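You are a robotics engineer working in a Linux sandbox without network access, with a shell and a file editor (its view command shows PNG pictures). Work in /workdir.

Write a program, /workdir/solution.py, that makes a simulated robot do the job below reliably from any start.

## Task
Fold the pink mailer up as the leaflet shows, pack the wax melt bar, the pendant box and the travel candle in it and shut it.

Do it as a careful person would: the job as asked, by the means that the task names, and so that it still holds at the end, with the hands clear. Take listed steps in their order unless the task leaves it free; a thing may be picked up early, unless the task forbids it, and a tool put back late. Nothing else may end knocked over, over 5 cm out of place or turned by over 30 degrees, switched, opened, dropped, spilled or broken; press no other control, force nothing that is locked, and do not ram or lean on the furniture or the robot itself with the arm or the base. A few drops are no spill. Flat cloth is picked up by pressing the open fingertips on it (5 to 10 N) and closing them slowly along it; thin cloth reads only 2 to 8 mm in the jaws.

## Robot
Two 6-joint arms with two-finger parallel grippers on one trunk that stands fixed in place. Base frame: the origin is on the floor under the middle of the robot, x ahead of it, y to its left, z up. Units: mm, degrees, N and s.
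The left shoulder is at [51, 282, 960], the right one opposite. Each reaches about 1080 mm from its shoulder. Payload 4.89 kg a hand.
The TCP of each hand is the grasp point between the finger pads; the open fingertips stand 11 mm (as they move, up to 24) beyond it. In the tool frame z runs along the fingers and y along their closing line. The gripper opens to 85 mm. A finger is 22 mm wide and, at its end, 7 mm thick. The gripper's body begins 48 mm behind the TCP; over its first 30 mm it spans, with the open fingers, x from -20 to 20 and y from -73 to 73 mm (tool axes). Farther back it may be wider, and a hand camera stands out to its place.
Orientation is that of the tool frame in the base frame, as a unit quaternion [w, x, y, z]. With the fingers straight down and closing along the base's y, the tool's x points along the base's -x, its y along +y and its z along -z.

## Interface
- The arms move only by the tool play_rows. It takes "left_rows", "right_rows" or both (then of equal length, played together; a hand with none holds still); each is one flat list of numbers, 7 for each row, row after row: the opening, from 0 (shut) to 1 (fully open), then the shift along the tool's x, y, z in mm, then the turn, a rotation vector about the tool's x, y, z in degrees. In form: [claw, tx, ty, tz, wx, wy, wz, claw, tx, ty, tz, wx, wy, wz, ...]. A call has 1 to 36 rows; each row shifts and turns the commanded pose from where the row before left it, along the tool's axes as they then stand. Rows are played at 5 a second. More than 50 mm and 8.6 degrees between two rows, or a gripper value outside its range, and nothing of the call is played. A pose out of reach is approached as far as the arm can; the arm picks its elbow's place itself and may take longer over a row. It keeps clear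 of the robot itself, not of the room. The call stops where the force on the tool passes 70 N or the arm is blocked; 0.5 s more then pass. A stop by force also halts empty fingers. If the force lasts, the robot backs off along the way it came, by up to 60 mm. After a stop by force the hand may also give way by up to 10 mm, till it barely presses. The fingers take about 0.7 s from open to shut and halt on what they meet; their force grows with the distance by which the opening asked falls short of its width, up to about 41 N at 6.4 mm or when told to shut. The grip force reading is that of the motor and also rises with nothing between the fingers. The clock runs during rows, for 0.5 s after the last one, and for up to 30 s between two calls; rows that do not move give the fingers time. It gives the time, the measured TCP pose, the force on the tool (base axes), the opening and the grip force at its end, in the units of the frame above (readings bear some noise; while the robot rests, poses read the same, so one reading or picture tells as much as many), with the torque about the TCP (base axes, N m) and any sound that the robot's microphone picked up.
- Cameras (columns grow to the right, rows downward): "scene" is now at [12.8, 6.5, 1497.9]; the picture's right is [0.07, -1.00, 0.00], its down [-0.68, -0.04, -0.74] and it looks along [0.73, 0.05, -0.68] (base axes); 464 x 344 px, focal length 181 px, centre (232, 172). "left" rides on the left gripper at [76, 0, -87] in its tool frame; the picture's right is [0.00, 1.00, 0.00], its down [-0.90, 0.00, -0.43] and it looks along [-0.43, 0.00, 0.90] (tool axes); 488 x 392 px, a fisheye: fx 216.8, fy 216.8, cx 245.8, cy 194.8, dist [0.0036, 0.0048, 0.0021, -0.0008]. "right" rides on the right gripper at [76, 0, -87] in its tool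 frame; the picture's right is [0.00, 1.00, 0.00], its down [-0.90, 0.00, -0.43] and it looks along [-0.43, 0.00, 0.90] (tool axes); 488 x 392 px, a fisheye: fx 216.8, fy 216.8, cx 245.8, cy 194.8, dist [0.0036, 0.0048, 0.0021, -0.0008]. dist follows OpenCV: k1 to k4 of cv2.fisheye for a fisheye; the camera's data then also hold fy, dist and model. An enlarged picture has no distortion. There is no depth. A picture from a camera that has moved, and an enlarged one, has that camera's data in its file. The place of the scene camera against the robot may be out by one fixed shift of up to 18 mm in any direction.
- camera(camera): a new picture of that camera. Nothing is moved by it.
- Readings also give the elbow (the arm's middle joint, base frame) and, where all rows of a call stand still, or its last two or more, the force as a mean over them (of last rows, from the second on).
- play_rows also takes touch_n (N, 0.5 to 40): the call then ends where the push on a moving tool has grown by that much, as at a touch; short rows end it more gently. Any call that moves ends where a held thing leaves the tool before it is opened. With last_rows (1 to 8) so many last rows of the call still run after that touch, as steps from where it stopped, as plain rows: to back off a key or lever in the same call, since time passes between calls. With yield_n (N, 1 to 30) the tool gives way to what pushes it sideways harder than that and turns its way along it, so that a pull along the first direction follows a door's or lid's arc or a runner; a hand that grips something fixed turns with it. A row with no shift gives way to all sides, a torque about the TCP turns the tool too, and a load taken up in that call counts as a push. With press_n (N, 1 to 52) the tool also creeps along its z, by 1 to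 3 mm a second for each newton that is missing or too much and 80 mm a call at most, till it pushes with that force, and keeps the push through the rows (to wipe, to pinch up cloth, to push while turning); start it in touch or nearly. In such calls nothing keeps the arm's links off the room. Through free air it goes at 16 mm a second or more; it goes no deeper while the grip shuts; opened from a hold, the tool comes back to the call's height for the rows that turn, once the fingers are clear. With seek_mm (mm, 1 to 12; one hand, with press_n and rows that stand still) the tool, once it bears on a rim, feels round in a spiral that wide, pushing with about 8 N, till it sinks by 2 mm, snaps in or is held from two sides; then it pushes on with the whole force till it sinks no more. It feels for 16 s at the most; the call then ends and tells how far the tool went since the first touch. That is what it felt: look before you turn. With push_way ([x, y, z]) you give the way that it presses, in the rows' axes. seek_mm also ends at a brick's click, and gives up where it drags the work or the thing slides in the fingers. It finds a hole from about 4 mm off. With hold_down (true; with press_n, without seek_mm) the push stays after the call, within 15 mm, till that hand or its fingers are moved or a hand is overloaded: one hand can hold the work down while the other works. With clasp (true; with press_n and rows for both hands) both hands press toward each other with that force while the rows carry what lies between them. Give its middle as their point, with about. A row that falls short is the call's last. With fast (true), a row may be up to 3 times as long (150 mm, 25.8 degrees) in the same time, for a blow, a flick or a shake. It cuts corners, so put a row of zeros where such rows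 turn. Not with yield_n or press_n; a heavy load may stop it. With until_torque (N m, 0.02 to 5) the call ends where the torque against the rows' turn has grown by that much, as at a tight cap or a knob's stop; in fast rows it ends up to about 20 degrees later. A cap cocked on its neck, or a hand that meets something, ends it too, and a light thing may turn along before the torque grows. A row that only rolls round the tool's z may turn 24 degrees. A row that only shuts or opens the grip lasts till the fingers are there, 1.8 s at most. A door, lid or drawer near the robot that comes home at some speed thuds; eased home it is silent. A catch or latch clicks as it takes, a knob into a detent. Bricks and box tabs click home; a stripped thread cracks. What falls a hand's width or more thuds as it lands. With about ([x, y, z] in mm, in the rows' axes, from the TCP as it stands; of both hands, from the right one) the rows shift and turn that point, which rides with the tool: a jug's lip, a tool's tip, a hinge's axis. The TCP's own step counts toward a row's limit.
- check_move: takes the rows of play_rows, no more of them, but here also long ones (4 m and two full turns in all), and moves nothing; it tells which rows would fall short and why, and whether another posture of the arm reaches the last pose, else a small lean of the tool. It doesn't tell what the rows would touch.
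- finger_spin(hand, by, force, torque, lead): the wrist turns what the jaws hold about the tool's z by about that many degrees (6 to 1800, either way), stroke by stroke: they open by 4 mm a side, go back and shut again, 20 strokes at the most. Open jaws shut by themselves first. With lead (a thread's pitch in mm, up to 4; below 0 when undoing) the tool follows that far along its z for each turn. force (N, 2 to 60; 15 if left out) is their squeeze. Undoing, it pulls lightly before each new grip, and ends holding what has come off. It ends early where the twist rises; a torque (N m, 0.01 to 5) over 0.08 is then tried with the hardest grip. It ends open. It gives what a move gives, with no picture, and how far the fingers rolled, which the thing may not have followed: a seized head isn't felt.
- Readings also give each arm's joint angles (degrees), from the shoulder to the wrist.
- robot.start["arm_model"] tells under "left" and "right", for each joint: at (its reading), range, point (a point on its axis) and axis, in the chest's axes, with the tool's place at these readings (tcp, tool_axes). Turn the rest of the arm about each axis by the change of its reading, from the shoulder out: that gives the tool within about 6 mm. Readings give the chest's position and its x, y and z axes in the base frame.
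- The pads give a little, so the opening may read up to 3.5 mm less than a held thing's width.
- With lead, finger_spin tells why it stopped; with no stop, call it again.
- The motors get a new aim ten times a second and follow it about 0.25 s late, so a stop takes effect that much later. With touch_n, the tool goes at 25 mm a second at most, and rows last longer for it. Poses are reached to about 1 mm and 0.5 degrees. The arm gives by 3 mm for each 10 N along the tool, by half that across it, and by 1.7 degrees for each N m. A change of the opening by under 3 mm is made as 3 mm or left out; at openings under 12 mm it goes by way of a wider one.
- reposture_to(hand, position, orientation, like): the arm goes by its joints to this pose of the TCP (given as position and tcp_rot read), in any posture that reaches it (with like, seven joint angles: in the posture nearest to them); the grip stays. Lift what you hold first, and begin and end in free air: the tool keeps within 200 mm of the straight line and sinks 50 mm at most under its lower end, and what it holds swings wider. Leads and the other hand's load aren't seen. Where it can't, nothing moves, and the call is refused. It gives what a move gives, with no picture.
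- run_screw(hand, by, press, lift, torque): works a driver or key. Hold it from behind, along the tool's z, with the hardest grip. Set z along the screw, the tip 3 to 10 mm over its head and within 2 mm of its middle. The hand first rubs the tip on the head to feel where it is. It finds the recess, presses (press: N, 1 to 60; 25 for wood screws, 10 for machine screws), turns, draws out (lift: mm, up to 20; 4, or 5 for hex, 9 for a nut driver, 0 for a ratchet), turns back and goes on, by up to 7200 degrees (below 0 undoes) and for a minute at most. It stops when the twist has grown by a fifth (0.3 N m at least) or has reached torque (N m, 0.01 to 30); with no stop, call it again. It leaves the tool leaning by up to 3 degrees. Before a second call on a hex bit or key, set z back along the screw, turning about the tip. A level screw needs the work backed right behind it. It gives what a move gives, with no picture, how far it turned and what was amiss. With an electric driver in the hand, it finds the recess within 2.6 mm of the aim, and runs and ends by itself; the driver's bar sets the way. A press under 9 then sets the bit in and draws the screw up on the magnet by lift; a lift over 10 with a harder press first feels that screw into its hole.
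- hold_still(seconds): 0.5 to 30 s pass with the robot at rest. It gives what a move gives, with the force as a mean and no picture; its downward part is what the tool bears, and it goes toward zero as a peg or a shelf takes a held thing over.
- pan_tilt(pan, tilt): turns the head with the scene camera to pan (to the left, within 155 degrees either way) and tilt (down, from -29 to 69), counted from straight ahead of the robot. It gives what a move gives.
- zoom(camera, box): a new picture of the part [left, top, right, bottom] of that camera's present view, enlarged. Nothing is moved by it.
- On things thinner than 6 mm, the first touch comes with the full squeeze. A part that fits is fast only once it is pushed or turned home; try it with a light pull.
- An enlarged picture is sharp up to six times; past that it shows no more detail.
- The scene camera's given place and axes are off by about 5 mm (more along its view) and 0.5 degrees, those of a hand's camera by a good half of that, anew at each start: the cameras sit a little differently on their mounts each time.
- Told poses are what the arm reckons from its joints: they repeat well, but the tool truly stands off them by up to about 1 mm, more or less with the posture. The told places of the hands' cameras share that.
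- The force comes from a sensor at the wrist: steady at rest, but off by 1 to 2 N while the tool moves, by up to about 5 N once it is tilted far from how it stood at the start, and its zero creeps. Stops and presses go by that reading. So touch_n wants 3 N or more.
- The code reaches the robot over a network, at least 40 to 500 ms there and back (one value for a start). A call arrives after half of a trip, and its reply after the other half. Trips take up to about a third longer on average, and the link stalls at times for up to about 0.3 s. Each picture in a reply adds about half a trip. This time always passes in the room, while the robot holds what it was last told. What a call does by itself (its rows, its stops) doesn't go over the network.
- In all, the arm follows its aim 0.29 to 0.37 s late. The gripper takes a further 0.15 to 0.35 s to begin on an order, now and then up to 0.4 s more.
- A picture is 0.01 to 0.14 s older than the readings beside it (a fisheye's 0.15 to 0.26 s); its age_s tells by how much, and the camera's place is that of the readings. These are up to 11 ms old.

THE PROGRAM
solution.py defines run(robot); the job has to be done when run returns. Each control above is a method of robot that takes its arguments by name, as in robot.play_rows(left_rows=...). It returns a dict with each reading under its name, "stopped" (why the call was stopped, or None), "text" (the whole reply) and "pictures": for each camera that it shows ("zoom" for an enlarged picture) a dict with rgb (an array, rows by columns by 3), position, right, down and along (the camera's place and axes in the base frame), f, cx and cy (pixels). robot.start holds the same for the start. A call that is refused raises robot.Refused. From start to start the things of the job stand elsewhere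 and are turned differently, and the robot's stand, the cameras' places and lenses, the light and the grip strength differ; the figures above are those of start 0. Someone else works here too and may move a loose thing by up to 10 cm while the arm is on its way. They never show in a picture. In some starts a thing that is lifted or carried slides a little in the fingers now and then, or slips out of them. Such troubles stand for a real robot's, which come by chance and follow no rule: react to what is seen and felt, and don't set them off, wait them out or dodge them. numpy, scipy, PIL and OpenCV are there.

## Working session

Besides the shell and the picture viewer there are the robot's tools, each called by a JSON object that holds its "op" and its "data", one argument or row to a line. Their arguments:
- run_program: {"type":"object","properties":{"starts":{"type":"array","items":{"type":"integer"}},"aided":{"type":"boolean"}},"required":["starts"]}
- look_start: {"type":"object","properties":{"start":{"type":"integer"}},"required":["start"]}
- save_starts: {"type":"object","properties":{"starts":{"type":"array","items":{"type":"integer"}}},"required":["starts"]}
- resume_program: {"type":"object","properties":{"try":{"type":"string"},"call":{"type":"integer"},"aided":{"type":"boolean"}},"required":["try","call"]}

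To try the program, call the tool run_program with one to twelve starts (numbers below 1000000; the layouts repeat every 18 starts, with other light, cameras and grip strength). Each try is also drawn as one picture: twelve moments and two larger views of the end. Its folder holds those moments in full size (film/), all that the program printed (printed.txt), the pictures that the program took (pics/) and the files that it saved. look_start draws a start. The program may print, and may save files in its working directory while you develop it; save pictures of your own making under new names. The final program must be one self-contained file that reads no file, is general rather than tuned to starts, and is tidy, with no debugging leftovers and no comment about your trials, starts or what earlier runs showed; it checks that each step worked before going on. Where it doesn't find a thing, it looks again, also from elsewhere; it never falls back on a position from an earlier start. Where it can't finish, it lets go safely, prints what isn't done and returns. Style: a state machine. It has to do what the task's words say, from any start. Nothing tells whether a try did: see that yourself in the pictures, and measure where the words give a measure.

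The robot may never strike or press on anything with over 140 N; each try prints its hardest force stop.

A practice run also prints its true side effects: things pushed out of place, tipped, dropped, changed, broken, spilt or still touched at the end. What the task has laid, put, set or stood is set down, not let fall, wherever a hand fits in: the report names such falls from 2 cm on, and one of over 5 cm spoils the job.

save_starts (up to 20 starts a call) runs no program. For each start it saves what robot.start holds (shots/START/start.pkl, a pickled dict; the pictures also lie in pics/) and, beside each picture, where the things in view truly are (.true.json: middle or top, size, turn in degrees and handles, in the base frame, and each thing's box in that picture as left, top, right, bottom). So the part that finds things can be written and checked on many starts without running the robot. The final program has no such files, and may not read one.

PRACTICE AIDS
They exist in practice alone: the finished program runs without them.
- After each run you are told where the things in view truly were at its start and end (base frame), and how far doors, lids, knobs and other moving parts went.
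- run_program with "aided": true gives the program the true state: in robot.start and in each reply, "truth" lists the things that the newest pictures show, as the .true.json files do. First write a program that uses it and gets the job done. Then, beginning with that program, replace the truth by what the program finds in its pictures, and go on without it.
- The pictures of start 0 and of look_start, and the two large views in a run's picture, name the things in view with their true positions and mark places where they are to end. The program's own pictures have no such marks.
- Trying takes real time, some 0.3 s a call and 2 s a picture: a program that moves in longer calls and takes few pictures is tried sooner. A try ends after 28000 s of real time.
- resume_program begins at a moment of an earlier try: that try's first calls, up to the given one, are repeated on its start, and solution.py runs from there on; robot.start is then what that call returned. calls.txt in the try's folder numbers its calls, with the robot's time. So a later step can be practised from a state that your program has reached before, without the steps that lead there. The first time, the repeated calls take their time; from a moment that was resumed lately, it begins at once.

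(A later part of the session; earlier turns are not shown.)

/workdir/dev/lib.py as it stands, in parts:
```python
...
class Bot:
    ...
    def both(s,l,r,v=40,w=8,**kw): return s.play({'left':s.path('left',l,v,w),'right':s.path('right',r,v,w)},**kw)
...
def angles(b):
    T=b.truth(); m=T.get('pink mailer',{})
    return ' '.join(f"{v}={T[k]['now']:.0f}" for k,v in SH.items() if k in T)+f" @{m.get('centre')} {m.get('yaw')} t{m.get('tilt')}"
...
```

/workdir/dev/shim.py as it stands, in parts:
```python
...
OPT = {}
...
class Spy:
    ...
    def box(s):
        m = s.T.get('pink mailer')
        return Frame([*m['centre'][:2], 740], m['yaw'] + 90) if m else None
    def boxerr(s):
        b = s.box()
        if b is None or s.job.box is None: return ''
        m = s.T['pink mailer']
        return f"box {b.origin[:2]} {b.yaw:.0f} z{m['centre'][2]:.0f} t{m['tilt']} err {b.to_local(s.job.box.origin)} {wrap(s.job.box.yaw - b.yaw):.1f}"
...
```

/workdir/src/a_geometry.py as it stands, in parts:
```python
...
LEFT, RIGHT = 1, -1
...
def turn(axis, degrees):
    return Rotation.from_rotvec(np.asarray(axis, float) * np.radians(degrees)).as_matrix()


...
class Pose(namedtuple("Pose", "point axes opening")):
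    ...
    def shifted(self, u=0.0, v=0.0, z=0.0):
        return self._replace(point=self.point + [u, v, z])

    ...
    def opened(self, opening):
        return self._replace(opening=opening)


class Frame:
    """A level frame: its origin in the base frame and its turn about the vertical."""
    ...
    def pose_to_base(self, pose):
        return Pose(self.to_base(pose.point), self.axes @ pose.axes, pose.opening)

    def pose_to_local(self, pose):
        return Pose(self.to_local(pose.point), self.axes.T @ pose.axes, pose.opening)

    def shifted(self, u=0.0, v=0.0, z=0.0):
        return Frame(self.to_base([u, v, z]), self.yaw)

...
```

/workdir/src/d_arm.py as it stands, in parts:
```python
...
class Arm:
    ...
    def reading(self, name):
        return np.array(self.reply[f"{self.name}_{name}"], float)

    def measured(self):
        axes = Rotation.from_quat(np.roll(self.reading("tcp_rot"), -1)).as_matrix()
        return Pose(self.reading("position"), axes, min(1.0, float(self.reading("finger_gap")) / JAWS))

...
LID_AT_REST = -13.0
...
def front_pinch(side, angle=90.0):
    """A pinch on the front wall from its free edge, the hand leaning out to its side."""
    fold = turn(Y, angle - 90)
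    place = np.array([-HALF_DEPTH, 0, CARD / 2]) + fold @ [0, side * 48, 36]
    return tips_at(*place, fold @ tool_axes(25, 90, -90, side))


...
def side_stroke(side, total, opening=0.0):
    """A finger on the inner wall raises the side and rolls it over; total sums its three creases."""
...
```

```bash
cd /workdir && cat src/d_arm.py; sed -n 298,342p src/e_job.py
```

```text
# ---------------------------------------------------------------------------------------------
# The hands
# ---------------------------------------------------------------------------------------------

MOST_ROWS = 36
JAWS = 85.0
PAD = 6.4
DOWN = np.diag([-1.0, 1.0, -1.0])


class Blocked(Exception):
    """A move was stopped by force."""

    def __init__(self, side, reason):
        super().__init__(f"the {NAMES[side]} hand was {reason}")
        self.side = side


def tip_reach(opening):
    """How far the fingertips stand beyond the TCP; they swing on links."""
    return np.sqrt(57.2 ** 2 - (opening * JAWS / 2 - 5) ** 2) - 32.5


def tool_axes(lean=0.0, toward=180.0, roll=0.0, side=LEFT):
    """Fingers down and camera to the front, then rolled about the vertical, then with the hand's
    body leant toward an azimuth (0 is +u, 90 is +v). For the right side the mirror image."""
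    return turn(turn(Z, side * toward) @ Y, lean) @ turn(Z, side * roll) @ DOWN


def tips_at(u, v, z, axes=DOWN, opening=0.0):
    """The pose with the middle between the fingertips at this place."""
    return Pose(np.array([u, v, z], float), axes, opening).backed(tip_reach(opening))


def touching(point, normal, axes, opening=0.0, finger=0):
    """The pose in which a fingertip touches a plane over this point of it.

    finger: 1 or -1 for the finger on that side of the tool's y, 0 for the two together."""
    half, reach = opening * JAWS / 2, tip_reach(opening)
    end = ((11, 0, 0), (11, PAD, 0), (7, PAD, 7), (7, 13, 9))
    corners = np.array([[sign * x, which * (half + y), reach - back] for x, y, back in end
                        for sign in (1, -1) for which in ((finger,) if finger else (1, -1))])
    middle = np.array([0, finger * (half + PAD / 2), reach])
    stand_off = -((corners - middle) @ axes.T @ normal).min()
    return Pose(point + stand_off * np.asarray(normal) - axes @ middle, axes, opening)


def spaced(start, poses, pace, turn_pace):
    """The way through the poses in steps of at most this shift and turn."""
    path = []
    for pose in poses:
        shift, spin = pose.point - start.point, turn_between(start.axes, pose.axes)
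        count = max(np.linalg.norm(shift) / pace, np.linalg.norm(spin) / turn_pace, 1)
        path += [Pose(start.point + part * shift, start.axes @ turn(spin, part), pose.opening)
                 for part in np.linspace(0, 1, int(np.ceil(count - 1e-6)) + 1)[1:]]
        start = pose
    return path


def rows_along(start, poses):
    rows = []
    for pose in poses:
        rows += [pose.opening, *start.axes.T @ (pose.point - start.point),
                 *turn_between(start.axes, pose.axes)]
        start = pose
    return [float(number) for number in rows]


class Arm:
    """One arm. It keeps the commanded pose (aim), from which the rows of the next call start."""

    def __init__(self, robot, side):
        self.robot = robot
        self.side = side
        self.name = NAMES[side]
        self.mount = np.zeros(6)
        self.cast = np.ones(3)
        self.reply = robot.start
        self.aim = self.measured()
        self.carrying = False
        self.clicks = 0

    def reading(self, name):
        return np.array(self.reply[f"{self.name}_{name}"], float)

    def measured(self):
        axes = Rotation.from_quat(np.roll(self.reading("tcp_rot"), -1)).as_matrix()
        return Pose(self.reading("position"), axes, min(1.0, float(self.reading("finger_gap")) / JAWS))

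    def here(self, frame):
        return frame.pose_to_local(self.aim)

    def tips(self, frame):
        """Where the fingertips are measured to be."""
        pose = self.measured()
        return frame.to_local(pose.backed(-tip_reach(pose.opening)).point)

    def move(self, frame, *poses, pace=40.0, turn_pace=8.0, **options):
        """Go through the poses, by at most the pace a row. True if a touch ended the move.

        If what the hand carries leaves it, the move ends there and `carrying` turns False."""
        path = spaced(self.aim, map(frame.pose_to_base, poses), pace, turn_pace)
        while path:
            catching_up = spaced(self.aim, path[:1], 49, 8.5)[:-1]
            stop = self.play((catching_up + path)[:MOST_ROWS], options)
            if stop and "as was asked" in stop:
                return True
            if stop and "left the tool" not in stop:
                raise Blocked(self.side, stop)
            if stop and self.carrying:
                self.carrying = False
                break
            # Card that comes off a finger, or a row out of reach, ends the call but not the move.
            last = re.search(r"(?:stopped in|arm can:) row (\d+)", self.reply["text"])
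            played = int(last.group(1)) - bool(stop) if last else MOST_ROWS
            path = path[max(1, played - len(catching_up)):]
        return False

    def play(self, poses, options):
        rows = {f"{self.name}_rows": rows_along(self.aim, poses)}
        self.reply = self.robot.play_rows(**rows, **options)
        self.clicks += sum(line.count("click") for line in self.reply["text"].splitlines()
                           if line.startswith("heard"))
        # The robot's commanded pose is the measured one, but for what the arm gives under load.
        asked, now = poses[-1], self.measured()
        force = now.axes.T @ self.reading("contact_force")
        give = now.axes @ (force * [0.15, 0.15, 0.3]) * (np.linalg.norm(force) > 2.5)
        shift, spin = now.point - give - asked.point, turn_between(asked.axes, now.axes)
        astray = np.linalg.norm(shift) > 1.3 or np.linalg.norm(spin) > 1.2
        trust = 1.0 if astray or self.reply["stopped"] or "press_n" in options else 0.35
        self.aim = Pose(asked.point + trust * shift, asked.axes @ turn(spin, trust), asked.opening)
        return self.reply["stopped"]

    def reaches(self, frame, *poses):
        rows = rows_along(self.aim, [frame.pose_to_base(pose) for pose in poses])
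        return "short" not in self.robot.check_move(**{f"{self.name}_rows": rows})["text"]

    def stay(self, rows=1, **options):
        self.move(BASE, *[self.aim] * rows, **options)

    def grip(self, opening):
        self.move(BASE, self.aim.opened(opening))

    def holds(self, width):
        return bool(abs(self.reading("finger_gap") - width - 1) < 4 and self.reading("grip_force") > 5)

    def holds_card(self):
        return bool(1.5 < self.reading("finger_gap") < 5)

    def lower(self, depth, force, pace=1.5):
        """Go down by the depth at most, till the push has grown by the force. True on a touch."""
        return self.move(BASE, self.aim.shifted(z=-depth), pace=pace, touch_n=force)

    def hold_down(self, force):
        self.stay(5, press_n=force, hold_down=True, push_way=[float(x) for x in -self.aim.axes[2]])

    def wait(self, seconds):
        self.reply = self.robot.hold_still(seconds=seconds)

    def look(self, frame=BASE, *poses):
        """Go through the poses, come to rest and take a picture."""
        if poses:
            self.move(frame, *poses, poses[-1], poses[-1])
        picture = self.robot.camera(camera=self.name)["pictures"][self.name]
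        return View(picture, self.mount, self.cast)


# ---------------------------------------------------------------------------------------------
# Hand poses for the folds, in the mailer's frame
# ---------------------------------------------------------------------------------------------

SETTING_TIME = 7.0
LID_AT_REST = -13.0


def both(name, angle):
    return {(name, side): angle for side in (LEFT, RIGHT)}


ERECTED = {"front": 90, "back": 88, "lid": LID_AT_REST, **both("front ear", 90), **both("back ear", 90),
           **both("outer", 90), **both("top", 90), **both("inner", 90)}


def overhead(side, roll=90.0):
    """Clear above the mailer's side; rolled by 90 degrees, the camera is over the mailer."""
    return tips_at(10, side * 106, 230, tool_axes(roll=roll, side=side))


def parked(side):
    return tips_at(-10, side * 200, 200, tool_axes(20, 90, 0, side))


def flat_hold(u, z):
    """The right hand, leaning far to the front, with both open fingertips on the flat blank."""
    return touching(np.array([u, 0, z], float), Z, tool_axes(56), 0.6)


def back_stroke(angle):
    """The left finger lifts the back wall by the tuck flap, then slides down to push the wall."""
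    radius = np.interp(angle, [84, 104], [188, 58])
    early, late = np.interp(angle, [62, 84], [0, 1]), np.interp(angle, [104, 134], [0, 1])
    axes = tool_axes(68 - 38 * late, 95 - 35 * early - 45 * late, 5 - 35 * early + 20 * late)
    folds = {"back": angle, "lid": np.interp(radius, [67, 188], [0, 10])}
    u = HALF_DEPTH + radius
    name = "tuck" if u > TUCK_HINGE else "lid" if u > LID_HINGE else "back"
    return touching(*outer_face(folds, name, u, 58 - 48 * late), axes)


def front_pinch(side, angle=90.0):
    """A pinch on the front wall from its free edge, the hand leaning out to its side."""
    fold = turn(Y, angle - 90)
    place = np.array([-HALF_DEPTH, 0, CARD / 2]) + fold @ [0, side * 48, 36]
    return tips_at(*place, fold @ tool_axes(25, 90, -90, side))


def front_ear_stroke(side, angle):
    axes = tool_axes(np.interp(angle, [0, 90, 160], [14, 10, 8]),
                     np.interp(angle, [0, 90, 160], [140, 90, 70]), 0, side)
    name = "front ear", side
    return touching(*outer_face({"front": 90, name: angle}, name, -78.5, side * (EAR_HINGE + 36)), axes)


def back_ear_stroke(side, angle, height=26.0):
    """The finger comes in under the wing. It ends low, so that it does not tip the wall back."""
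    if angle < 0:
        return back_ear_stroke(side, 0, height).shifted(-0.78 * angle, 0.3 * side * angle)
    axes = tool_axes(np.interp(angle, [10, 50, 100, 150], [57, 50, 24, 18]),
                     np.interp(angle, [0, 45, 100, 150], [72, 95, 125, 165]),
                     np.interp(angle, [0, 30], [-18, 0]), side)
    name, u = ("back ear", side), 52.5 + np.interp(angle, [70, 130], [height, 13])
    return touching(*outer_face({"back": 91, name: angle}, name, u, side * (EAR_HINGE + 36)), axes)


def side_stroke(side, total, opening=0.0):
    """A finger on the inner wall raises the side and rolls it over; total sums its three creases."""
    outer = min(90.0, 0.87 * total)
    rest = (total - outer) / 2
    folds = {("outer", side): outer, ("top", side): min(rest, 90), ("inner", side): rest}
    axes = (turn(X, -side * np.interp(total, [15, 70, 150, 200, 235], [64, 48, 15, 15, 0]))
            @ tool_axes(np.interp(total, [70, 200], [16, 10])))
    u, v = np.interp(total, [15, 70], [-36, -4]), np.interp(total, [150, 180, 225], [214, 207, 219])
    finger = -side if opening else 0
    return touching(*outer_face(folds, ("inner", side), u, side * v), axes, opening, finger)


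def side_squeeze(side, gap):
    """The jaws astride the double wall, the outer finger keeping to the outer wall. Toward the
    end they rise with the inner wall, whose tabs ride up on the floor."""
    return tips_at(-4, side * min(89.9, 96 - gap / 2), np.interp(gap, [0, 24, 51], [23, 20, 30]),
                   tool_axes(10), gap / JAWS)


def wall_touch(side):
    """Both open fingertips against a side wall from outside."""
    name = "outer", side
    return touching(*outer_face(ERECTED, name, -15, side * 143), rim_hold(side).axes, 0.6)


def rim_hold(side):
    """Both open fingertips on a side wall's top."""
    return tips_at(-15, side * 98, RIM - 0.8, tool_axes(22, 90, -90, side), 0.6)


def gripping(item, u, v, z, axes):
    """A light grip on a thing whose foot is at this place."""
    pose = touching(np.array([u, v, z + item.held_at]), Z, axes, item.width / JAWS)
    return pose.opened((item.width - 4) / JAWS)


def wing_stroke(side, angle):
    if angle < 0:
        return wing_stroke(side, 0).shifted(-0.78 * angle, 0.1 * side * angle)
    axes = tool_axes(np.interp(angle, [10, 50, 100, 150], [45, 40, 28, 18]),
                     np.interp(angle, [0, 45, 100, 150], [75, 95, 125, 165]),
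                     np.interp(angle, [0, 30], [-15, 0]), side)
    name, u, v = ("wing", side), LID_HINGE + 44, side * (WING_HINGE + 42)
    return touching(*outer_face({**ERECTED, name: angle}, name, u, v), axes)


def tuck_pinch(lid, tuck):
    """A pinch on the tuck flap from its end."""
    axes, shift = panel_place({**ERECTED, "lid": lid, "tuck": tuck}, "tuck")
    place = axes @ [TUCK_HINGE + 30, 20, CARD / 2] + shift
    return tips_at(*place, axes @ np.column_stack([Y, -Z, -X]))


def lid_stroke(angle):
    """The front finger of the open hand curls the tuck flap in behind the front wall and so draws
    the lid along; from there on the rear finger presses the lid down."""
    opening = 0.5
    if angle <= 63:
        folds = {**ERECTED, "lid": angle,
                 "tuck": np.interp(angle, [-13, 0, 15, 25, 35, 45], [66, 85, 98, 106, 111, 113])}
        axes = tool_axes(np.interp(angle, [29, 63], [0, 32]), 180, -90)
        return touching(*outer_face(folds, "tuck", TUCK_HINGE + 40, 0), axes, opening, -1)
    along = np.interp(angle, [63, 69, 78], [66, 66, 84])
    point, normal = outer_face({**ERECTED, "lid": angle}, "lid", LID_HINGE + along, 0)
    fall = point[2] + CARD / 2 - np.interp(angle, [63, 70, 90], [78, 76, 73])
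    axes = tool_axes(np.degrees(np.arcsin(fall / (opening * JAWS + PAD))), 180, -90)
    return touching(point, normal, axes, opening, 1)


        arm, touch, hold = self.arms[side], wall_touch(side), rim_hold(side)
        arm.move(self.box, parked(side), touch.shifted(0, side * 30, 70), touch.shifted(v=side * 12))
        if arm.move(self.box, touch.shifted(v=-side * 10), pace=1, touch_n=4):
            self.box = self.box.shifted(v=self.box.pose_to_local(arm.measured()).point[1] - touch.point[1])
        clear = touch.shifted(v=side * 5)
        arm.move(self.box, clear, clear.shifted(z=30), hold.shifted(z=12), pace=12)
        arm.move(self.box, hold.shifted(z=3), pace=4)
        arm.hold_down(20)
        return abs(arm.tips(self.box)[2] - RIM) < 8

    def release_rim(self, side):
        arm, pose = self.arms[side], rim_hold(side)
        arm.move(self.box, pose.shifted(z=12), pace=4)
        arm.move(self.box, pose.shifted(-10, side * 50, 70), parked(side))

    def set_on_table(self):
        """The right hand slides the box fully onto the table, where the left holds it by its rim."""
        self.slide_box(self.goal.shifted(28, PACKING_Y - self.goal.origin[1]))
        self.inspect(LEFT)
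        if not self.hold_rim(LEFT):
            self.release_rim(LEFT)
            return False
        self.unpinch(RIGHT)
        self.pinching = None
        return True

    def find_item(self, item):
        table = self.box.shifted(100, -370, TRAY_FLOOR)
        for u, v in ((130, -340), (90, -250), (60, -470), (200, -350), (-20, -300)):
            view = self.right.look(self.box, tips_at(u, v, 230, DOWN, 1))
            place = spot(view, item, (table, 280, 280))
            if place:
                return place
        return None

    def plan_grasp(self, item, place):
        """A frame at the thing and the open hand's pose with a fingertip at its foot's height.

        The camera is on the robot's side, and the hand leans no more than the arm's reach needs."""
        away = place.origin - RIGHT_SHOULDER
        bearing = np.degrees(np.arctan2(away[1], away[0]))
        askew = 0 if item.length == item.width else wrap(place.yaw - bearing, 180)
        frame = Frame(place.origin, bearing + askew)
        further = 3 * turn(Z, -askew) @ X
        opening = (item.width + 2 * CLEARANCE) / JAWS
```

```bash
cd /workdir && ls runs/055_start2121 && sed -n '100,150p' runs/055_start2121/calls.txt | cut -c1-260; cat runs/055_start2121/printed.txt; cat dev/shim.py; cat /tmp/diag.py; cat dev/build.sh
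```

```text
calls.txt
film.png
printed.txt
solution.py
100 314.8 s play_rows
101 317.2 s play_rows
102 325.5 s play_rows
103 326.8 s play_rows
104 334.7 s hold_still
105 338.2 s play_rows
106 341.1 s play_rows
107 344.9 s play_rows
108 345.4 s camera
109 349.9 s play_rows
110 354.2 s play_rows
111 356.4 s play_rows
112 360.7 s play_rows
113 362.8 s play_rows
114 371.1 s play_rows
115 374.7 s play_rows
116 382.8 s play_rows
117 383.2 s camera
118 385.9 s play_rows
119 388.4 s play_rows
120 389.8 s play_rows
121 391.5 s play_rows
122 393.6 s play_rows
123 395.4 s play_rows
124 397.7 s play_rows
125 399.4 s play_rows
126 402.1 s play_rows
127 405.7 s play_rows
128 408.2 s play_rows
129 409.7 s play_rows
130 411.3 s play_rows
131 413.4 s play_rows
132 415.3 s play_rows
133 417.5 s play_rows
134 419.2 s play_rows
135 421.7 s play_rows
136 425.4 s play_rows
137 427.8 s play_rows
138 429.3 s play_rows
139 430.8 s play_rows
140 433.1 s play_rows
141 434.5 s play_rows
142 436.7 s play_rows
143 442.8 s play_rows
144 444.9 s play_rows
145 446.1 s play_rows
146 448.0 s play_rows
147 450.3 s play_rows
148 451.9 s play_rows
149 454.6 s play_rows
150 458.9 s play_rows
Did not manage to lock the right side wall (try 1).
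Did not manage to lock the right side wall (try 2).
Did not manage to lock the right side wall (try 3).
Did not manage to lock the right side wall (try 4).
Did not manage to lock the right side wall (try 5).
Did not manage to lock the right side wall (try 6).
Not done: lock the right side wall; pass the front wall to the right hand; roll the left side wall over; lock the left side wall; set the box on the table; take the wax melt bar; lay the wax melt bar in; push the wax melt bar aside; take the pendant box; lay the pendant box in; push the pendant box aside; take the travel candle; lay the travel candle in; fold the right wing; pass the rim to the right hand; fold the left wing; fold the tuck flap; shut the lid; clear the hands.


# ======== dev shim ========
import pickle, time, json
np.set_printoptions(precision=1, suppress=True, linewidth=200)
OPT = {}
SH = {'left front ear':'LFE','right front ear':'RFE','left back ear':'LBE','right back ear':'RBE','front wall':'F','back wall':'B','left outer wall':'LO','right outer wall':'RO','left wall top':'LT','right wall top':'RT','left inner wall':'LI','right inner wall':'RI','lid':'lid','left lid wing':'LW','right lid wing':'RW','tuck flap':'T'}
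class Spy:
    def __init__(s, robot):
        s.robot = robot; s.start = robot.start; s.Refused = robot.Refused; s.n = 0; s.T = {}; s.now = {}; s.job = None; s.state = ''; s.log = open('log.txt', 'w'); s.clock = 0; s.note(robot.start)
    def note(s, r):
        s.now = {t['name'].replace('pink mailer ', ''): t for t in r.get('truth', [])}; s.T.update(s.now); s.clock = r.get('clock', s.clock)
    def angles(s): return ' '.join(f"{v}={s.T[k]['now']:.0f}{'' if k in s.now else '?'}" for k, v in SH.items() if k in s.T and abs(s.T[k]['now']) > 1.5)
    def box(s):
        m = s.T.get('pink mailer')
        return Frame([*m['centre'][:2], 740], m['yaw'] + 90) if m else None
    def boxerr(s):
        b = s.box()
        if b is None or s.job.box is None: return ''
        m = s.T['pink mailer']
        return f"box {b.origin[:2]} {b.yaw:.0f} z{m['centre'][2]:.0f} t{m['tilt']} err {b.to_local(s.job.box.origin)} {wrap(s.job.box.yaw - b.yaw):.1f}"
    def items(s):
        b = s.box()
        return ' '.join(f"{i.name.split()[1]}{b.to_local(s.T[i.name]['centre']).round()}{wrap(s.T[i.name]['yaw'] - b.yaw, 180):.0f}t{s.T[i.name]['tilt']}" for i in ITEMS if i.name in s.T and b)
    def __getattr__(s, name):
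        def call(**kw):
            t0 = time.time(); r = getattr(s.robot, name)(**kw); s.n += 1; s.note(r)
            extra = [l for l in r.get('text', '').split('\n') if l.strip() and not l.startswith(('left_', 'right_', 'clock', 'chest', 'head', 'taken', 'truth', 'left joints', 'right joints')) and 'of its own' not in l]
            h = 'left' if 'left_rows' in kw else 'right' if 'right_rows' in kw else None; d = ''
            if name == 'play_rows':
                a = s.job.arms[LEFT if h == 'left' else RIGHT]; old = a.reply; a.reply = r
                d = f"{h[0]} {len(kw[h + '_rows']) // 7}r tips{a.tips(s.job.box or BASE)} F{a.reading('contact_force')} gap {a.reading('finger_gap'):.1f} grip {a.reading('grip_force'):.0f} " + ' '.join(f'{k}={v}' for k, v in kw.items() if k.endswith('_n')); a.reply = old
            if name == 'camera':
                p = dict(r['pictures'][kw['camera']]); p['rgb'] = cv2.imencode('.png', p['rgb'])[1]; j = s.job
                pickle.dump(dict(pic=p, cam=kw['camera'], state=s.state, T=s.T, seen=list(s.now), box=j.box and (j.box.origin, j.box.yaw), folds=j.folds, mounts=[j.left.mount, j.right.mount], aims=[tuple(j.left.aim), tuple(j.right.aim)]), open(f'v{s.n:03d}.pkl', 'wb'))
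            packing = any(i.name in s.state for i in ITEMS)
            if name == 'check_move' and 'short' in r['text']: return r
            print(f"  {s.n} {s.clock:.0f}s {name} {d} | {s.items() if packing else s.angles()}", *(l[:200] for l in extra), file=s.log, flush=True)
            return r
        return call
_run, _init, _play, _align, _search, _fa, _fe = run, Job.__init__, Arm.play, align, search, fold_angle, find_table_edge
def run(robot):
    global STATES, align, search, fold_angle, find_table_edge
    spy = Spy(robot); t0 = time.time()
    def init(job, r):
        _init(job, r); spy.job = job
        if 'resume' in OPT:
            d = pickle.load(open(OPT['resume'], 'rb')); spy.n = d['n']
            for k, v in d['frames'].items(): setattr(job, k, Frame(*v))
            for k, v in d['plain'].items(): setattr(job, k, v)
            for a, (aim, mount, carrying) in zip((job.left, job.right), d['arms']): a.aim = Pose(*aim); a.mount[:] = mount; a.carrying = carrying
        if 'setup' in OPT: OPT['setup'](job)
    def play(arm, poses, options):
        stop = _play(arm, poses, options); d = arm.measured().point - poses[-1].point
        if not stop and 'press_n' not in options and np.linalg.norm(d) > 4 and np.linalg.norm(arm.reading('contact_force')) < 8: print('   SHORT', d, file=spy.log)
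        return stop
    def align(views, frame, looks, *a, **k):
        f, sh = _align(views, frame, looks, *a, **k); print(f'   align {f.origin} {f.yaw:.1f} moved {f.origin - frame.origin} share {sh:.2f}', file=spy.log); return f, sh
    def search(*a):
        f, sc = _search(*a)
        if spy.state != 'find the blank': print(f'   search {f.origin} {f.yaw:.0f} score {sc:.2f}', file=spy.log)
        return f, sc
    def fold_angle(*a):
        r = _fa(*a); print(f'   fold {a[3]} {r[0]:.0f} score {r[1]:.2f}', file=spy.log); return r
    def find_table_edge(*a):
        r = _fe(*a); print(f'   edge {r[0].origin} {r[0].yaw:.2f} strength {r[1]:.2f}', file=spy.log); return r
    Job.__init__ = init; Arm.play = play
    def wrapped(state):
        def action(job, *a):
            spy.state = state.name; print(f'== {state.name} (after call {spy.n})', file=spy.log)
            pickle.dump(dict(n=spy.n, frames={k: (v.origin, v.yaw) for k, v in vars(job).items() if isinstance(v, Frame)}, plain={k: v for k, v in vars(job).items() if isinstance(v, (int, float, str, list, type(None))) or k == 'folds'}, arms=[(tuple(x.aim), x.mount, x.carrying) for x in (job.left, job.right)]), open(f's{spy.n:03d}.pkl', 'wb'))
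            ok = state.action(job, *a); packing = any(i.name in state.name for i in ITEMS)
            print(f"=> {state.name}: {ok} {spy.clock:.0f}s real {time.time() - t0:.0f} {spy.items() if packing else spy.angles()} {spy.boxerr()}", file=spy.log, flush=True)
            return ok
        return state._replace(action=action)
    names = [s.name for s in STATES]
    STATES = [wrapped(s) for s in STATES[names.index(OPT.get('first', names[0])):names.index(OPT.get('last', names[-1])) + 1] if not any(w in s.name for w in OPT.get('skip', ()))]
    _run(spy)
    print(spy.angles(), spy.items(), file=spy.log); spy.log.close()
_tray=Spy.items; Spy.items=lambda s: _tray(s)+(' tray'+str(s.box().to_local(s.T['order tray']['centre']).round()) if 'order tray' in s.T and s.box() else '')
def setup(job):
    job.right.aim=job.right.measured(); job.right.cast[:]=np.array([1.208,0.904,0.888])/PINK
OPT.update(resume='/workdir/runs/052_start1179/s156.pkl',first='take the wax melt bar',last='take the wax melt bar',setup=setup)
#!/bin/bash
# build.sh [shim]: writes solution.py
cd /workdir; cat src/[a-e]_*.py > src/main.txt; cp src/main.txt solution.py
if [ -n "$1" ]; then cat dev/shim.py >> solution.py; for x in "${@:2}"; do echo "$x" >> solution.py; done; fi
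python3 -m py_compile solution.py && wc -l solution.py
```

View /workdir/runs/055_start2121/film.png

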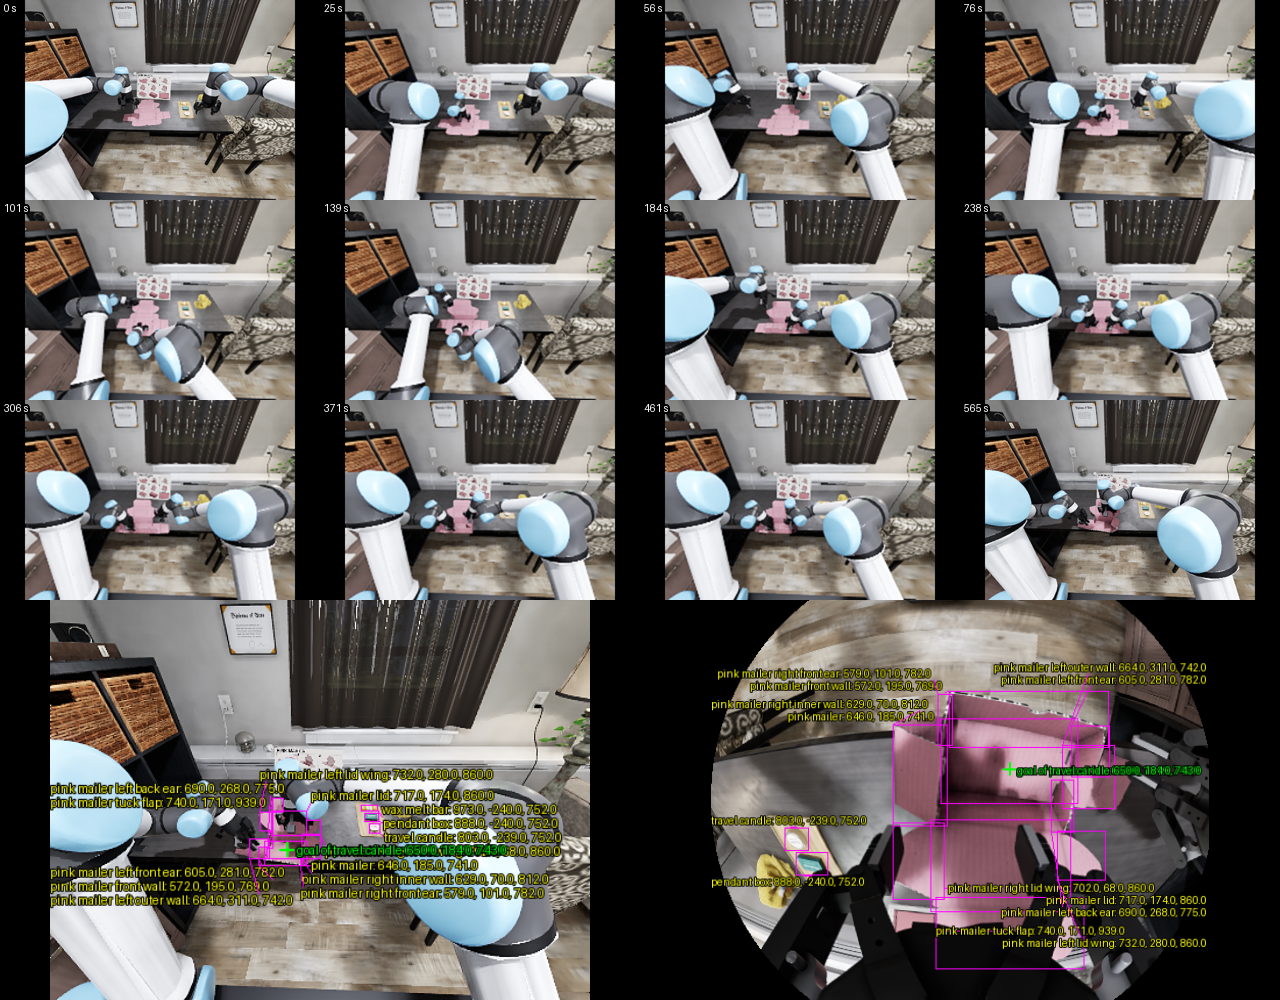

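```bash
cd /workdir && cat > /tmp/diag.py <<'EOF'
def setup(job):
    r=job.right; m=r.measured(); p=side_stroke(RIGHT,225,0.6)
    force = m.axes.T @ r.reading('contact_force'); give = m.axes @ (force*[.15,.15,.3])*(np.linalg.norm(force)>2.5)
    R = m.axes @ p.axes.T; yaw = np.degrees(np.arctan2(R[1,0],R[0,0]))
    origin = m.point - give - turn(Z,yaw) @ p.point
    job.box = Frame(origin, yaw); r.aim = job.box.pose_to_base(p)
    job.left.aim=job.left.measured().opened(0)
    job.goal=job.box.shifted(45,0); job.calibrated=True; job.pinching=LEFT
    job.folds={"front":90,"back":88,"lid":LID_AT_REST,**both("front ear",92),**both("back ear",92)}
    s=r.robot
    print('box',origin,yaw,s.boxerr(),s.angles(),'F',r.reading('contact_force'),'left',job.box.pose_to_local(job.left.measured()).point,front_pinch(LEFT).point, job.left.reading('contact_force'))
OPT.update(first='lock the right side wall',last='lock the right side wall',setup=setup)
TRIES=3
EOF
dev/build.sh shim "$(cat /tmp/diag.py)"; cat dev/s.sh; cat src/a_geometry.py
```

```text
1508 solution.py
#!/bin/bash
# s.sh RUN 'state regex' : compact log of one state
sed -n "/^== $2/,/^=> $2/p" /workdir/runs/$1/log.txt | sed -E 's/play_rows //; s/ +/ /g; s/\[ /[/g; s/the commanded pose now.*//; s/the force on the tool changed by as much as was asked/touch/' | cut -c1-${3:-170}
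"""Fold a roll-end mailer, pack a wax melt bar, a pendant box and a travel candle in it, shut it.

The blank is drawn to the table's edge, where the fingers get under its walls. One hand holds it
while the other folds. Card springs back, so each crease is bent past its angle and held a while.

Lengths are in mm, angles in degrees, forces in N. The mailer's frame lies on the table under the
middle of its floor: u runs from the front wall to the back wall, v to the left, z up.
"""
import re
from collections import Counter, namedtuple
from contextlib import suppress

import cv2
import numpy as np
from scipy.spatial.transform import Rotation

LEFT, RIGHT = 1, -1
NAMES = {LEFT: "left", RIGHT: "right"}
X, Y, Z = np.eye(3)


# ---------------------------------------------------------------------------------------------
# Frames and poses
# ---------------------------------------------------------------------------------------------

def turn(axis, degrees):
    return Rotation.from_rotvec(np.asarray(axis, float) * np.radians(degrees)).as_matrix()


def turn_between(first, second):
    """The rotation vector, in the first axes, that leads to the second."""
    return np.degrees(Rotation.from_matrix(first.T @ second).as_rotvec())


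def wrap(degrees, period=360):
    return (degrees + period / 2) % period - period / 2


def steps(first, last, step):
    return np.linspace(first, last, int(np.ceil(abs(last - first) / step)) + 1)


class Pose(namedtuple("Pose", "point axes opening")):
    """A hand's TCP, its axes as columns and its opening from 0 to 1."""

    def shifted(self, u=0.0, v=0.0, z=0.0):
        return self._replace(point=self.point + [u, v, z])

    def backed(self, distance):
        return self._replace(point=self.point - distance * self.axes[:, 2])

    def opened(self, opening):
        return self._replace(opening=opening)


class Frame:
    """A level frame: its origin in the base frame and its turn about the vertical."""

    def __init__(self, origin, yaw):
        self.origin = np.array(origin, float)
        self.yaw = float(yaw)
        self.axes = turn(Z, yaw)

    def to_base(self, points):
        return np.asarray(points, float) @ self.axes.T + self.origin

    def to_local(self, points):
        return (np.asarray(points, float) - self.origin) @ self.axes

    def pose_to_base(self, pose):
        return Pose(self.to_base(pose.point), self.axes @ pose.axes, pose.opening)

    def pose_to_local(self, pose):
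        return Pose(self.to_local(pose.point), self.axes.T @ pose.axes, pose.opening)

    def shifted(self, u=0.0, v=0.0, z=0.0):
        return Frame(self.to_base([u, v, z]), self.yaw)

    def at_height(self, z):
        return Frame([*self.origin[:2], z], self.yaw)


BASE = Frame([0, 0, 0], 0)


# ---------------------------------------------------------------------------------------------
# The mailer: panels on hinges, given as they lie in the flat blank
# ---------------------------------------------------------------------------------------------

CARD = 3.0
HALF_DEPTH = 54.0
LID_HINGE = 121.5
TUCK_HINGE = 226.5
EAR_HINGE = 89.5
WING_HINGE = 82.0
WALL_MIDDLE = 90.0
RIM = 70.0

Panel = namedtuple("Panel", "parent hinge outward outline")


def arc(u, v, radius, first, last, count=5):
    return [(u + radius * np.cos(a), v + radius * np.sin(a))
            for a in np.radians(np.linspace(first, last, count))]


def rectangle(u0, u1, v0, v1):
    return [(u0, v0), (u1, v0), (u1, v1), (u0, v1)]


def mailer_panels():
    front = [(-54, -91), (-54, 91), (-122, 91), *arc(-122, 0, 10, 90, -90), (-122, -91)]
    tuck = [(TUCK_HINGE, -77.5), *arc(266, -57.5, 20, -90, 0), *arc(266, 57.5, 20, 0, 90),
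            (TUCK_HINGE, 77.5)]
    ear = [(56.5, EAR_HINGE), (119, EAR_HINGE), (118, 115), (104, 140), (56.5, 140)]
    wing = [(122, WING_HINGE), (217, WING_HINGE), (196, 141), (166, 141), (148, 128), (132, 106)]
    inner = [(-52, 168.3), (52, 168.3), (48.5, 234), (-48.5, 234)]
    panels = {
        "floor": Panel(None, None, None, rectangle(-54, 54, -93.5, 93.5)),
        "front": Panel("floor", -HALF_DEPTH * X, -X, front),
        "back": Panel("floor", HALF_DEPTH * X, X, rectangle(54, LID_HINGE, -91, 91)),
        "lid": Panel("back", LID_HINGE * X, X, rectangle(LID_HINGE, TUCK_HINGE, -82.5, 82.5)),
        "tuck": Panel("lid", TUCK_HINGE * X, X, tuck),
    }
    for side in (LEFT, RIGHT):
        for name, parent, hinge, outline in (
                ("front ear", "front", EAR_HINGE, [(-u, v) for u, v in ear]),
                ("back ear", "back", EAR_HINGE, ear),
                ("wing", "lid", WING_HINGE, wing),
                ("outer", "floor", 93.5, rectangle(-55.5, 55.5, 93.5, 161)),
                ("top", ("outer", side), 161, rectangle(-52, 52, 161, 168.3)),
                ("inner", ("top", side), 168.3, inner)):
            panels[name, side] = Panel(parent, hinge * side * Y, side * Y,
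                                       [(u, v * side) for u, v in outline])
    return panels


PANELS = mailer_panels()


def panel_place(folds, name):
    """The rotation and shift that take a panel from the flat blank to its folded place."""
    panel = PANELS[name]
    if panel.parent is None:
        return np.eye(3), np.zeros(3)
    axes, shift = panel_place(folds, panel.parent)
    own = turn(np.cross(panel.outward, Z), folds.get(name, 0))
    pivot = panel.hinge + CARD / 2 * Z
    return axes @ own, axes @ (pivot - own @ pivot) + shift


def outer_face(folds, name, u, v):
    """A point on the side of a panel that lay on the table, and the normal there."""
    axes, shift = panel_place(folds, name)
    return axes @ [u, v, 0] + shift, -axes[:, 2]


def loop(outline, height, step=4.0):
    """An outline as a close row of points at a height."""
    corners = np.array(outline, float)
    points = np.vstack([np.linspace(a, b, int(np.linalg.norm(b - a) / step) + 1, endpoint=False)
                        for a, b in zip(corners, np.roll(corners, -1, 0)) if (a != b).any()])
    return np.column_stack([points, np.full(len(points), height)])


def panel_rim(folds, name, eye=None):
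    """The rim of the panel's face that is turned to the eye; without one, of its outer face."""
    axes, shift = panel_place(folds, name)
    inside = eye is not None and (eye - shift) @ axes[:, 2] > CARD / 2
    return loop(PANELS[name].outline, CARD * inside) @ axes.T + shift


def carried_by(name):
    """The panel and all that hang on it."""
    return [name] + [further for other, panel in PANELS.items() if panel.parent == name
                     for further in carried_by(other)]
```

{"op": "resume_program", "data": {
  "try": "055_start2121",
  "call": 117,
  "aided": true
}}

```text
start 2121: the program ran to its end; ended at 451 s after 31 calls; force stops 0; side effects: none; picture: runs/056_start2121/film.png
truly, at the start (base frame, mm): pink mailer middle [773.0, 167.0, 741.0], turned -83.0 degrees; wax melt bar middle [973.0, -240.0, 752.0], turned -87.0 degrees; pink mailer inside top [777.0, 168.0, 743.0], turned -83.0 degrees; pendant box middle [888.0, -240.0, 752.0], turned -94.0 degrees; travel candle middle [803.0, -239.0, 752.0], turned -84.0 degrees; pink mailer left front ear middle [674.0, 271.0, 741.0], turned to -0.0 degrees (shut 90.0, open 0.0); pink mailer front wall middle [686.0, 157.0, 741.0], turned to 0.0 degrees (shut 90.0, open 0.0); pink mailer left outer wall middle [758.0, 294.0, 741.0], turned to -0.0 degrees (shut 90.0, open 0.0); pink mailer left wall top middle [754.0, 331.0, 741.0], turned to 0.0 degrees (shut 90.0, open 0.0); pink mailer left inner wall middle [750.0, 368.0, 741.0], turned to 0.0 degrees (shut 90.0, open 0.0); pink mailer right front ear middle [700.0, 44.0, 741.0], turned to -0.0 degrees (shut 90.0, open 0.0); pink mailer left back ear middle [846.0, 291.0, 741.0], turned to 0.0 degrees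 (shut 90.0, open 0.0); pink mailer back wall middle [861.0, 178.0, 741.0], turned to -0.0 degrees (shut 90.0, open 0.0); pink mailer right outer wall middle [788.0, 41.0, 741.0], turned to -0.0 degrees (shut 90.0, open 0.0); pink mailer right wall top middle [792.0, 4.0, 741.0], turned to 0.0 degrees (shut 90.0, open 0.0); pink mailer right back ear middle [872.0, 64.0, 741.0], turned to 0.0 degrees (shut 90.0, open 0.0)
truly, at the end (base frame, mm): pink mailer middle [640.0, 190.0, 741.0], turned -95.0 degrees; wax melt bar middle [973.0, -240.0, 752.0], turned -87.0 degrees; pink mailer inside top [644.0, 190.0, 743.0], turned -95.0 degrees; pendant box middle [888.0, -240.0, 752.0], turned -94.0 degrees; travel candle middle [803.0, -239.0, 752.0], turned -84.0 degrees; pink mailer left front ear middle [592.0, 284.0, 782.0], turned to 91.5 degrees (shut 90.0, open 0.0); pink mailer right inner wall middle [631.0, 87.0, 812.0], turned to 63.4 degrees (shut 90.0, open 0.0); pink mailer right lid wing middle [706.0, 77.0, 859.0], turned to 0.0 degrees (shut 90.0, open 0.0); pink mailer front wall middle [565.0, 196.0, 768.0], turned to 51.7 degrees (shut 90.0, open 0.0); pink mailer tuck flap middle [741.0, 182.0, 938.0], turned to 0.0 degrees (shut 90.0, open 0.0); pink mailer left back ear middle [680.0, 275.0, 776.0], turned to 93.5 degrees (shut 90.0, open 0.0); pink mailer lid middle [715.0, 184.0, 859.0], turned to -12.6 degrees (shut 90.0, open 0.0); pink mailer left lid wing middle [724.0, 291.0, 859.0], turned to 0.0 degrees (shut 90.0, open 0.0); pink mailer right wall top middle [628.0, 55.0, 798.0], turned to 46.6 degrees (shut 90.0, open 0.0); pink mailer right front ear middle [576.0, 102.0, 782.0], turned to 82.5 degrees (shut 90.0, open 0.0); pink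 mailer left outer wall middle [650.0, 317.0, 742.0], turned to 0.0 degrees (shut 90.0, open 0.0)
truly, parts that move: pink mailer left front ear turns from 90 (shut) to 0 (open) degrees: -0 at the start, -0 to 155.1 on the way, 91.5 at the end; pink mailer front wall turns from 90 (shut) to 0 (open) degrees: 0 at the start, -3 to 89.6 on the way, 51.7 at the end; pink mailer left outer wall turns from 90 (shut) to 0 (open) degrees: -0 at the start, -0 to 0.4 on the way, 0 at the end; pink mailer left wall top turns from 90 (shut) to 0 (open) degrees: 0 at the start, 0 to 0.4 on the way, 0.3 at the end; pink mailer left inner wall turns from 90 (shut) to 0 (open) degrees: 0 at the start, 0 to 0.3 on the way, 0.3 at the end; pink mailer right front ear turns from 90 (shut) to 0 (open) degrees: -0 at the start, -0 to 153.7 on the way, 82.5 at the end; pink mailer left back ear turns from 90 (shut) to 0 (open) degrees: 0 at the start, -72.4 to 157.9 on the way, 93.5 at the end; pink mailer back wall turns from 90 (shut) to 0 (open) degrees: -0 at the start, -0.3 to 159.4 on the way, 84.8 at the end
box [623.8 188.8 741.1] 0.04277994981476821 box [623. 189.] 0 z742 t1 err [ 0.8 -0.2  1.1] 0.0 LFE=92 RFE=91 LBE=94 RBE=93 F=89 B=83 RO=90 RT=88 RI=44 F [-0.1  1.2  1.2] left [-55.1  58.8  59.4] [-54.   58.3  59.7] [ 0.2  2.2 -0.5]
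Did not manage to lock the right side wall (try 1).
Did not manage to lock the right side wall (try 2).
Did not manage to lock the right side wall (try 3).
Not done: lock the right side wall.
```

```bash
cd /workdir; dev/s.sh 056_start2121 'lock' 220; ls runs/056_start2121 runs/056_start2121/*/ | head -50
```

```text
== lock the right side wall (after call 0)
 1 386s r 7r tips[-4.3 -82. 21. ] F[1. 1.4 0.1] gap 27.6 grip 1 | LFE=92 RFE=91 LBE=94 RBE=90 F=89 B=84 RO=89 RT=90 RI=70
 2 388s r 7r tips[-4.2 -90.1 21.6] F[-0.2 1.2 -0.9] gap 9.2 grip 38 | LFE=92 RFE=90 LBE=94 RBE=90 F=90 B=84 RO=90 RT=69 RI=111
 3 390s r 2r tips[-4.2 -90.2 22. ] F[0.4 0.6 -1.5] gap 9.2 grip 38 | LFE=92 RFE=90 LBE=94 RBE=90 F=90 B=84 RO=90 RT=69 RI=111
 4 392s r 1r tips[-4.2 -90. 22.6] F[0.3 1.1 0.1] gap 25.3 grip 0 | LFE=92 RFE=90 LBE=94 RBE=90 F=89 B=83 RO=90 RT=69 RI=110
 5 394s r 5r tips[0.2 -89.9 91.9] F[0.2 0.1 -0.2] gap 25.3 grip 0 | LFE=92 RFE=90 LBE=94 RBE=90 F=89 B=83? RO=90 RT=69 RI=110 lid=-12
 6 396s r 4r tips[0.4 -90.1 76.2] F[0.5 0.6 -0.2] gap 0.0 grip 29 | LFE=92 RFE=90 LBE=94 RBE=90 F=89 B=83? RO=90 RT=69 RI=110 lid=-12
 7 398s r 6r tips[1.4 -89. 72.1] F[-5.4 -2. 20.8] gap 0.0 grip 29 press_n=22 | LFE=92 RFE=90 LBE=94 RBE=90 F=89 B=83? RO=90 RT=69 RI=109 lid=-12
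 8 399s r 3r tips[1.7 -89.7 103.4] F[1. 0.2 -0.1] gap 0.0 grip 30 | LFE=92 RFE=90 LBE=94 RBE=90 F=89 B=83? RO=90 RT=69 RI=109 lid=-12
 9 402s r 8r tips[-4.9 -70.7 89.5] F[0.5 1.1 -0.1] gap 51.3 grip 0 | LFE=92 RFE=90 LBE=94 RBE=90 F=89 B=83? RO=90 RT=69 RI=109 lid=-12
=> lock the right side wall: False 402s real 77 LFE=92 RFE=90 LBE=94 RBE=90 F=89 B=83? RO=90 RT=69 RI=109 lid=-12 box [622. 189.] 0 z743 t1 err [1.8 -0.2 1.1] 0.0
== lock the right side wall (after call 9)
 10 406s r 13r tips[-4.5 -82.6 21.1] F[0. 1.4 0.2] gap 27.6 grip 1 | LFE=92 RFE=90 LBE=94 RBE=89 F=89 B=83 RO=89 RT=69 RI=92 lid=-12?
 11 408s r 7r tips[-4.1 -90.2 22.3] F[0.4 -0.3 -2.1] gap 9.2 grip 38 | LFE=92 RFE=90 LBE=94 RBE=90 F=89 B=83 RO=90 RT=69 RI=111 lid=-12?
 12 410s r 2r tips[-4.1 -90.2 22.3] F[0.1 -0.1 -1.7] gap 9.2 grip 37 | LFE=92 RFE=90 LBE=94 RBE=90 F=89 B=83 RO=90 RT=69 RI=111 lid=-12?
 13 411s r 1r tips[-4.5 -89.8 23.6] F[0.3 0.6 -0.2] gap 25.3 grip 0 | LFE=92 RFE=90 LBE=94 RBE=90 F=89 B=83 RO=90 RT=69 RI=110 lid=-12?
 14 413s r 5r tips[-0.3 -89.7 92.6] F[0.2 0.9 -0.2] gap 25.3 grip 0 | LFE=92 RFE=90 LBE=94 RBE=90 F=89 B=83? RO=90 RT=69 RI=110 lid=-12
 15 415s r 4r tips[-0.3 -89.6 76.1] F[-0.2 0.4 0.3] gap 0.0 grip 30 | LFE=92 RFE=90 LBE=94 RBE=90 F=89 B=83? RO=90 RT=69 RI=110 lid=-12
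 16 418s r 6r tips[1.1 -89. 71.1] F[-6.5 -0.4 21. ] gap 0.0 grip 28 press_n=22 | LFE=92 RFE=90 LBE=94 RBE=90 F=89 B=83? RO=90 RT=69 RI=110 lid=-12
 17 419s r 3r tips[1.4 -89.9 102.7] F[0. 0.5 -0.5] gap 0.0 grip 30 | LFE=92 RFE=90 LBE=94 RBE=90 F=89 B=83? RO=90 RT=69 RI=109 lid=-12
 18 422s r 8r tips[-4.7 -70.5 90. ] F[0.5 0.5 0.3] gap 51.3 grip 0 | LFE=92 RFE=90 LBE=94 RBE=90 F=89 B=83? RO=90 RT=69 RI=109 lid=-12
=> lock the right side wall: False 422s real 149 LFE=92 RFE=90 LBE=94 RBE=90 F=89 B=83? RO=90 RT=69 RI=109 lid=-12 box [622. 189.] 0 z742 t1 err [1.8 -0.5 1.1] 0.0
== lock the right side wall (after call 18)
 19 426s r 13r tips[-4.7 -82.2 20.9] F[0.1 1.1 -0.7] gap 28.3 grip 0 | LFE=92 RFE=90 LBE=94 RBE=89 F=89 B=84 RO=89 RT=66 RI=94 lid=-12?
 20 428s r 7r tips[-4.4 -90. 21.7] F[0.1 0.7 -2.6] gap 9.2 grip 38 | LFE=92 RFE=90 LBE=94 RBE=90 F=89 B=84 RO=90 RT=70 RI=110 lid=-12?
 21 430s r 2r tips[-4.4 -90. 21.7] F[0.2 0.4 -2.5] gap 9.2 grip 38 | LFE=92 RFE=90 LBE=94 RBE=90 F=89 B=84 RO=90 RT=70 RI=110 lid=-12?
 22 431s r 1r tips[-4.5 -89.9 23.3] F[0.6 0.7 -0.2] gap 25.3 grip 0 | LFE=92 RFE=90 LBE=94 RBE=90 F=89 B=84 RO=90 RT=69 RI=110 lid=-12?
 23 433s r 5r tips[-0.5 -90. 91.9] F[0.6 0.6 -0.3] gap 25.3 grip 0 | LFE=92 RFE=90 LBE=94 RBE=90 F=89 B=84? RO=90 RT=69 RI=110 lid=-12
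 24 435s r 4r tips[-0.4 -90.8 76.3] F[0.7 0.8 0.4] gap 0.0 grip 30 | LFE=92 RFE=90 LBE=94 RBE=90 F=89 B=84? RO=90 RT=69 RI=110 lid=-12
 25 437s r 6r tips[1.1 -89.5 71.8] F[-5.6 -0.9 20.1] gap 0.0 grip 30 press_n=22 | LFE=92 RFE=90 LBE=94 RBE=90 F=89 B=84? RO=90 RT=70 RI=109 lid=-12
 26 439s r 3r tips[1.3 -89.7 102.8] F[0.9 0.2 0.2] gap 0.0 grip 29 | LFE=92 RFE=90 LBE=94 RBE=90 F=89 B=84? RO=90 RT=69 RI=109 lid=-12
 SHORT [0.1 -0.1 -4. ]
 27 442s r 7r tips[-4.4 -70.7 89.6] F[0.3 0.3 0.3] gap 51.5 grip 0 | LFE=92 RFE=90 LBE=94 RBE=90 F=89 B=84? RO=90 RT=69 RI=109 lid=-12
=> lock the right side wall: False 442s real 220 LFE=92 RFE=90 LBE=94 RBE=90 F=89 B=84? RO=90 RT=69 RI=109 lid=-12 box [622. 189.] 0 z742 t1 err [1.8 -0.4 1.1] 0.0
runs/056_start2121:
calls.txt
film
film.png
log.txt
pics
printed.txt
s000.pkl
s009.pkl
s018.pkl
solution.py

runs/056_start2121/film/:
00_0s.png
01_19s.png
02_48s.png
03_70s.png
04_95s.png
05_120s.png
06_157s.png
07_200s.png
08_253s.png
09_306s.png
10_392s.png
11_451s.png

runs/056_start2121/pics/:
152_right.json
152_right.png
```

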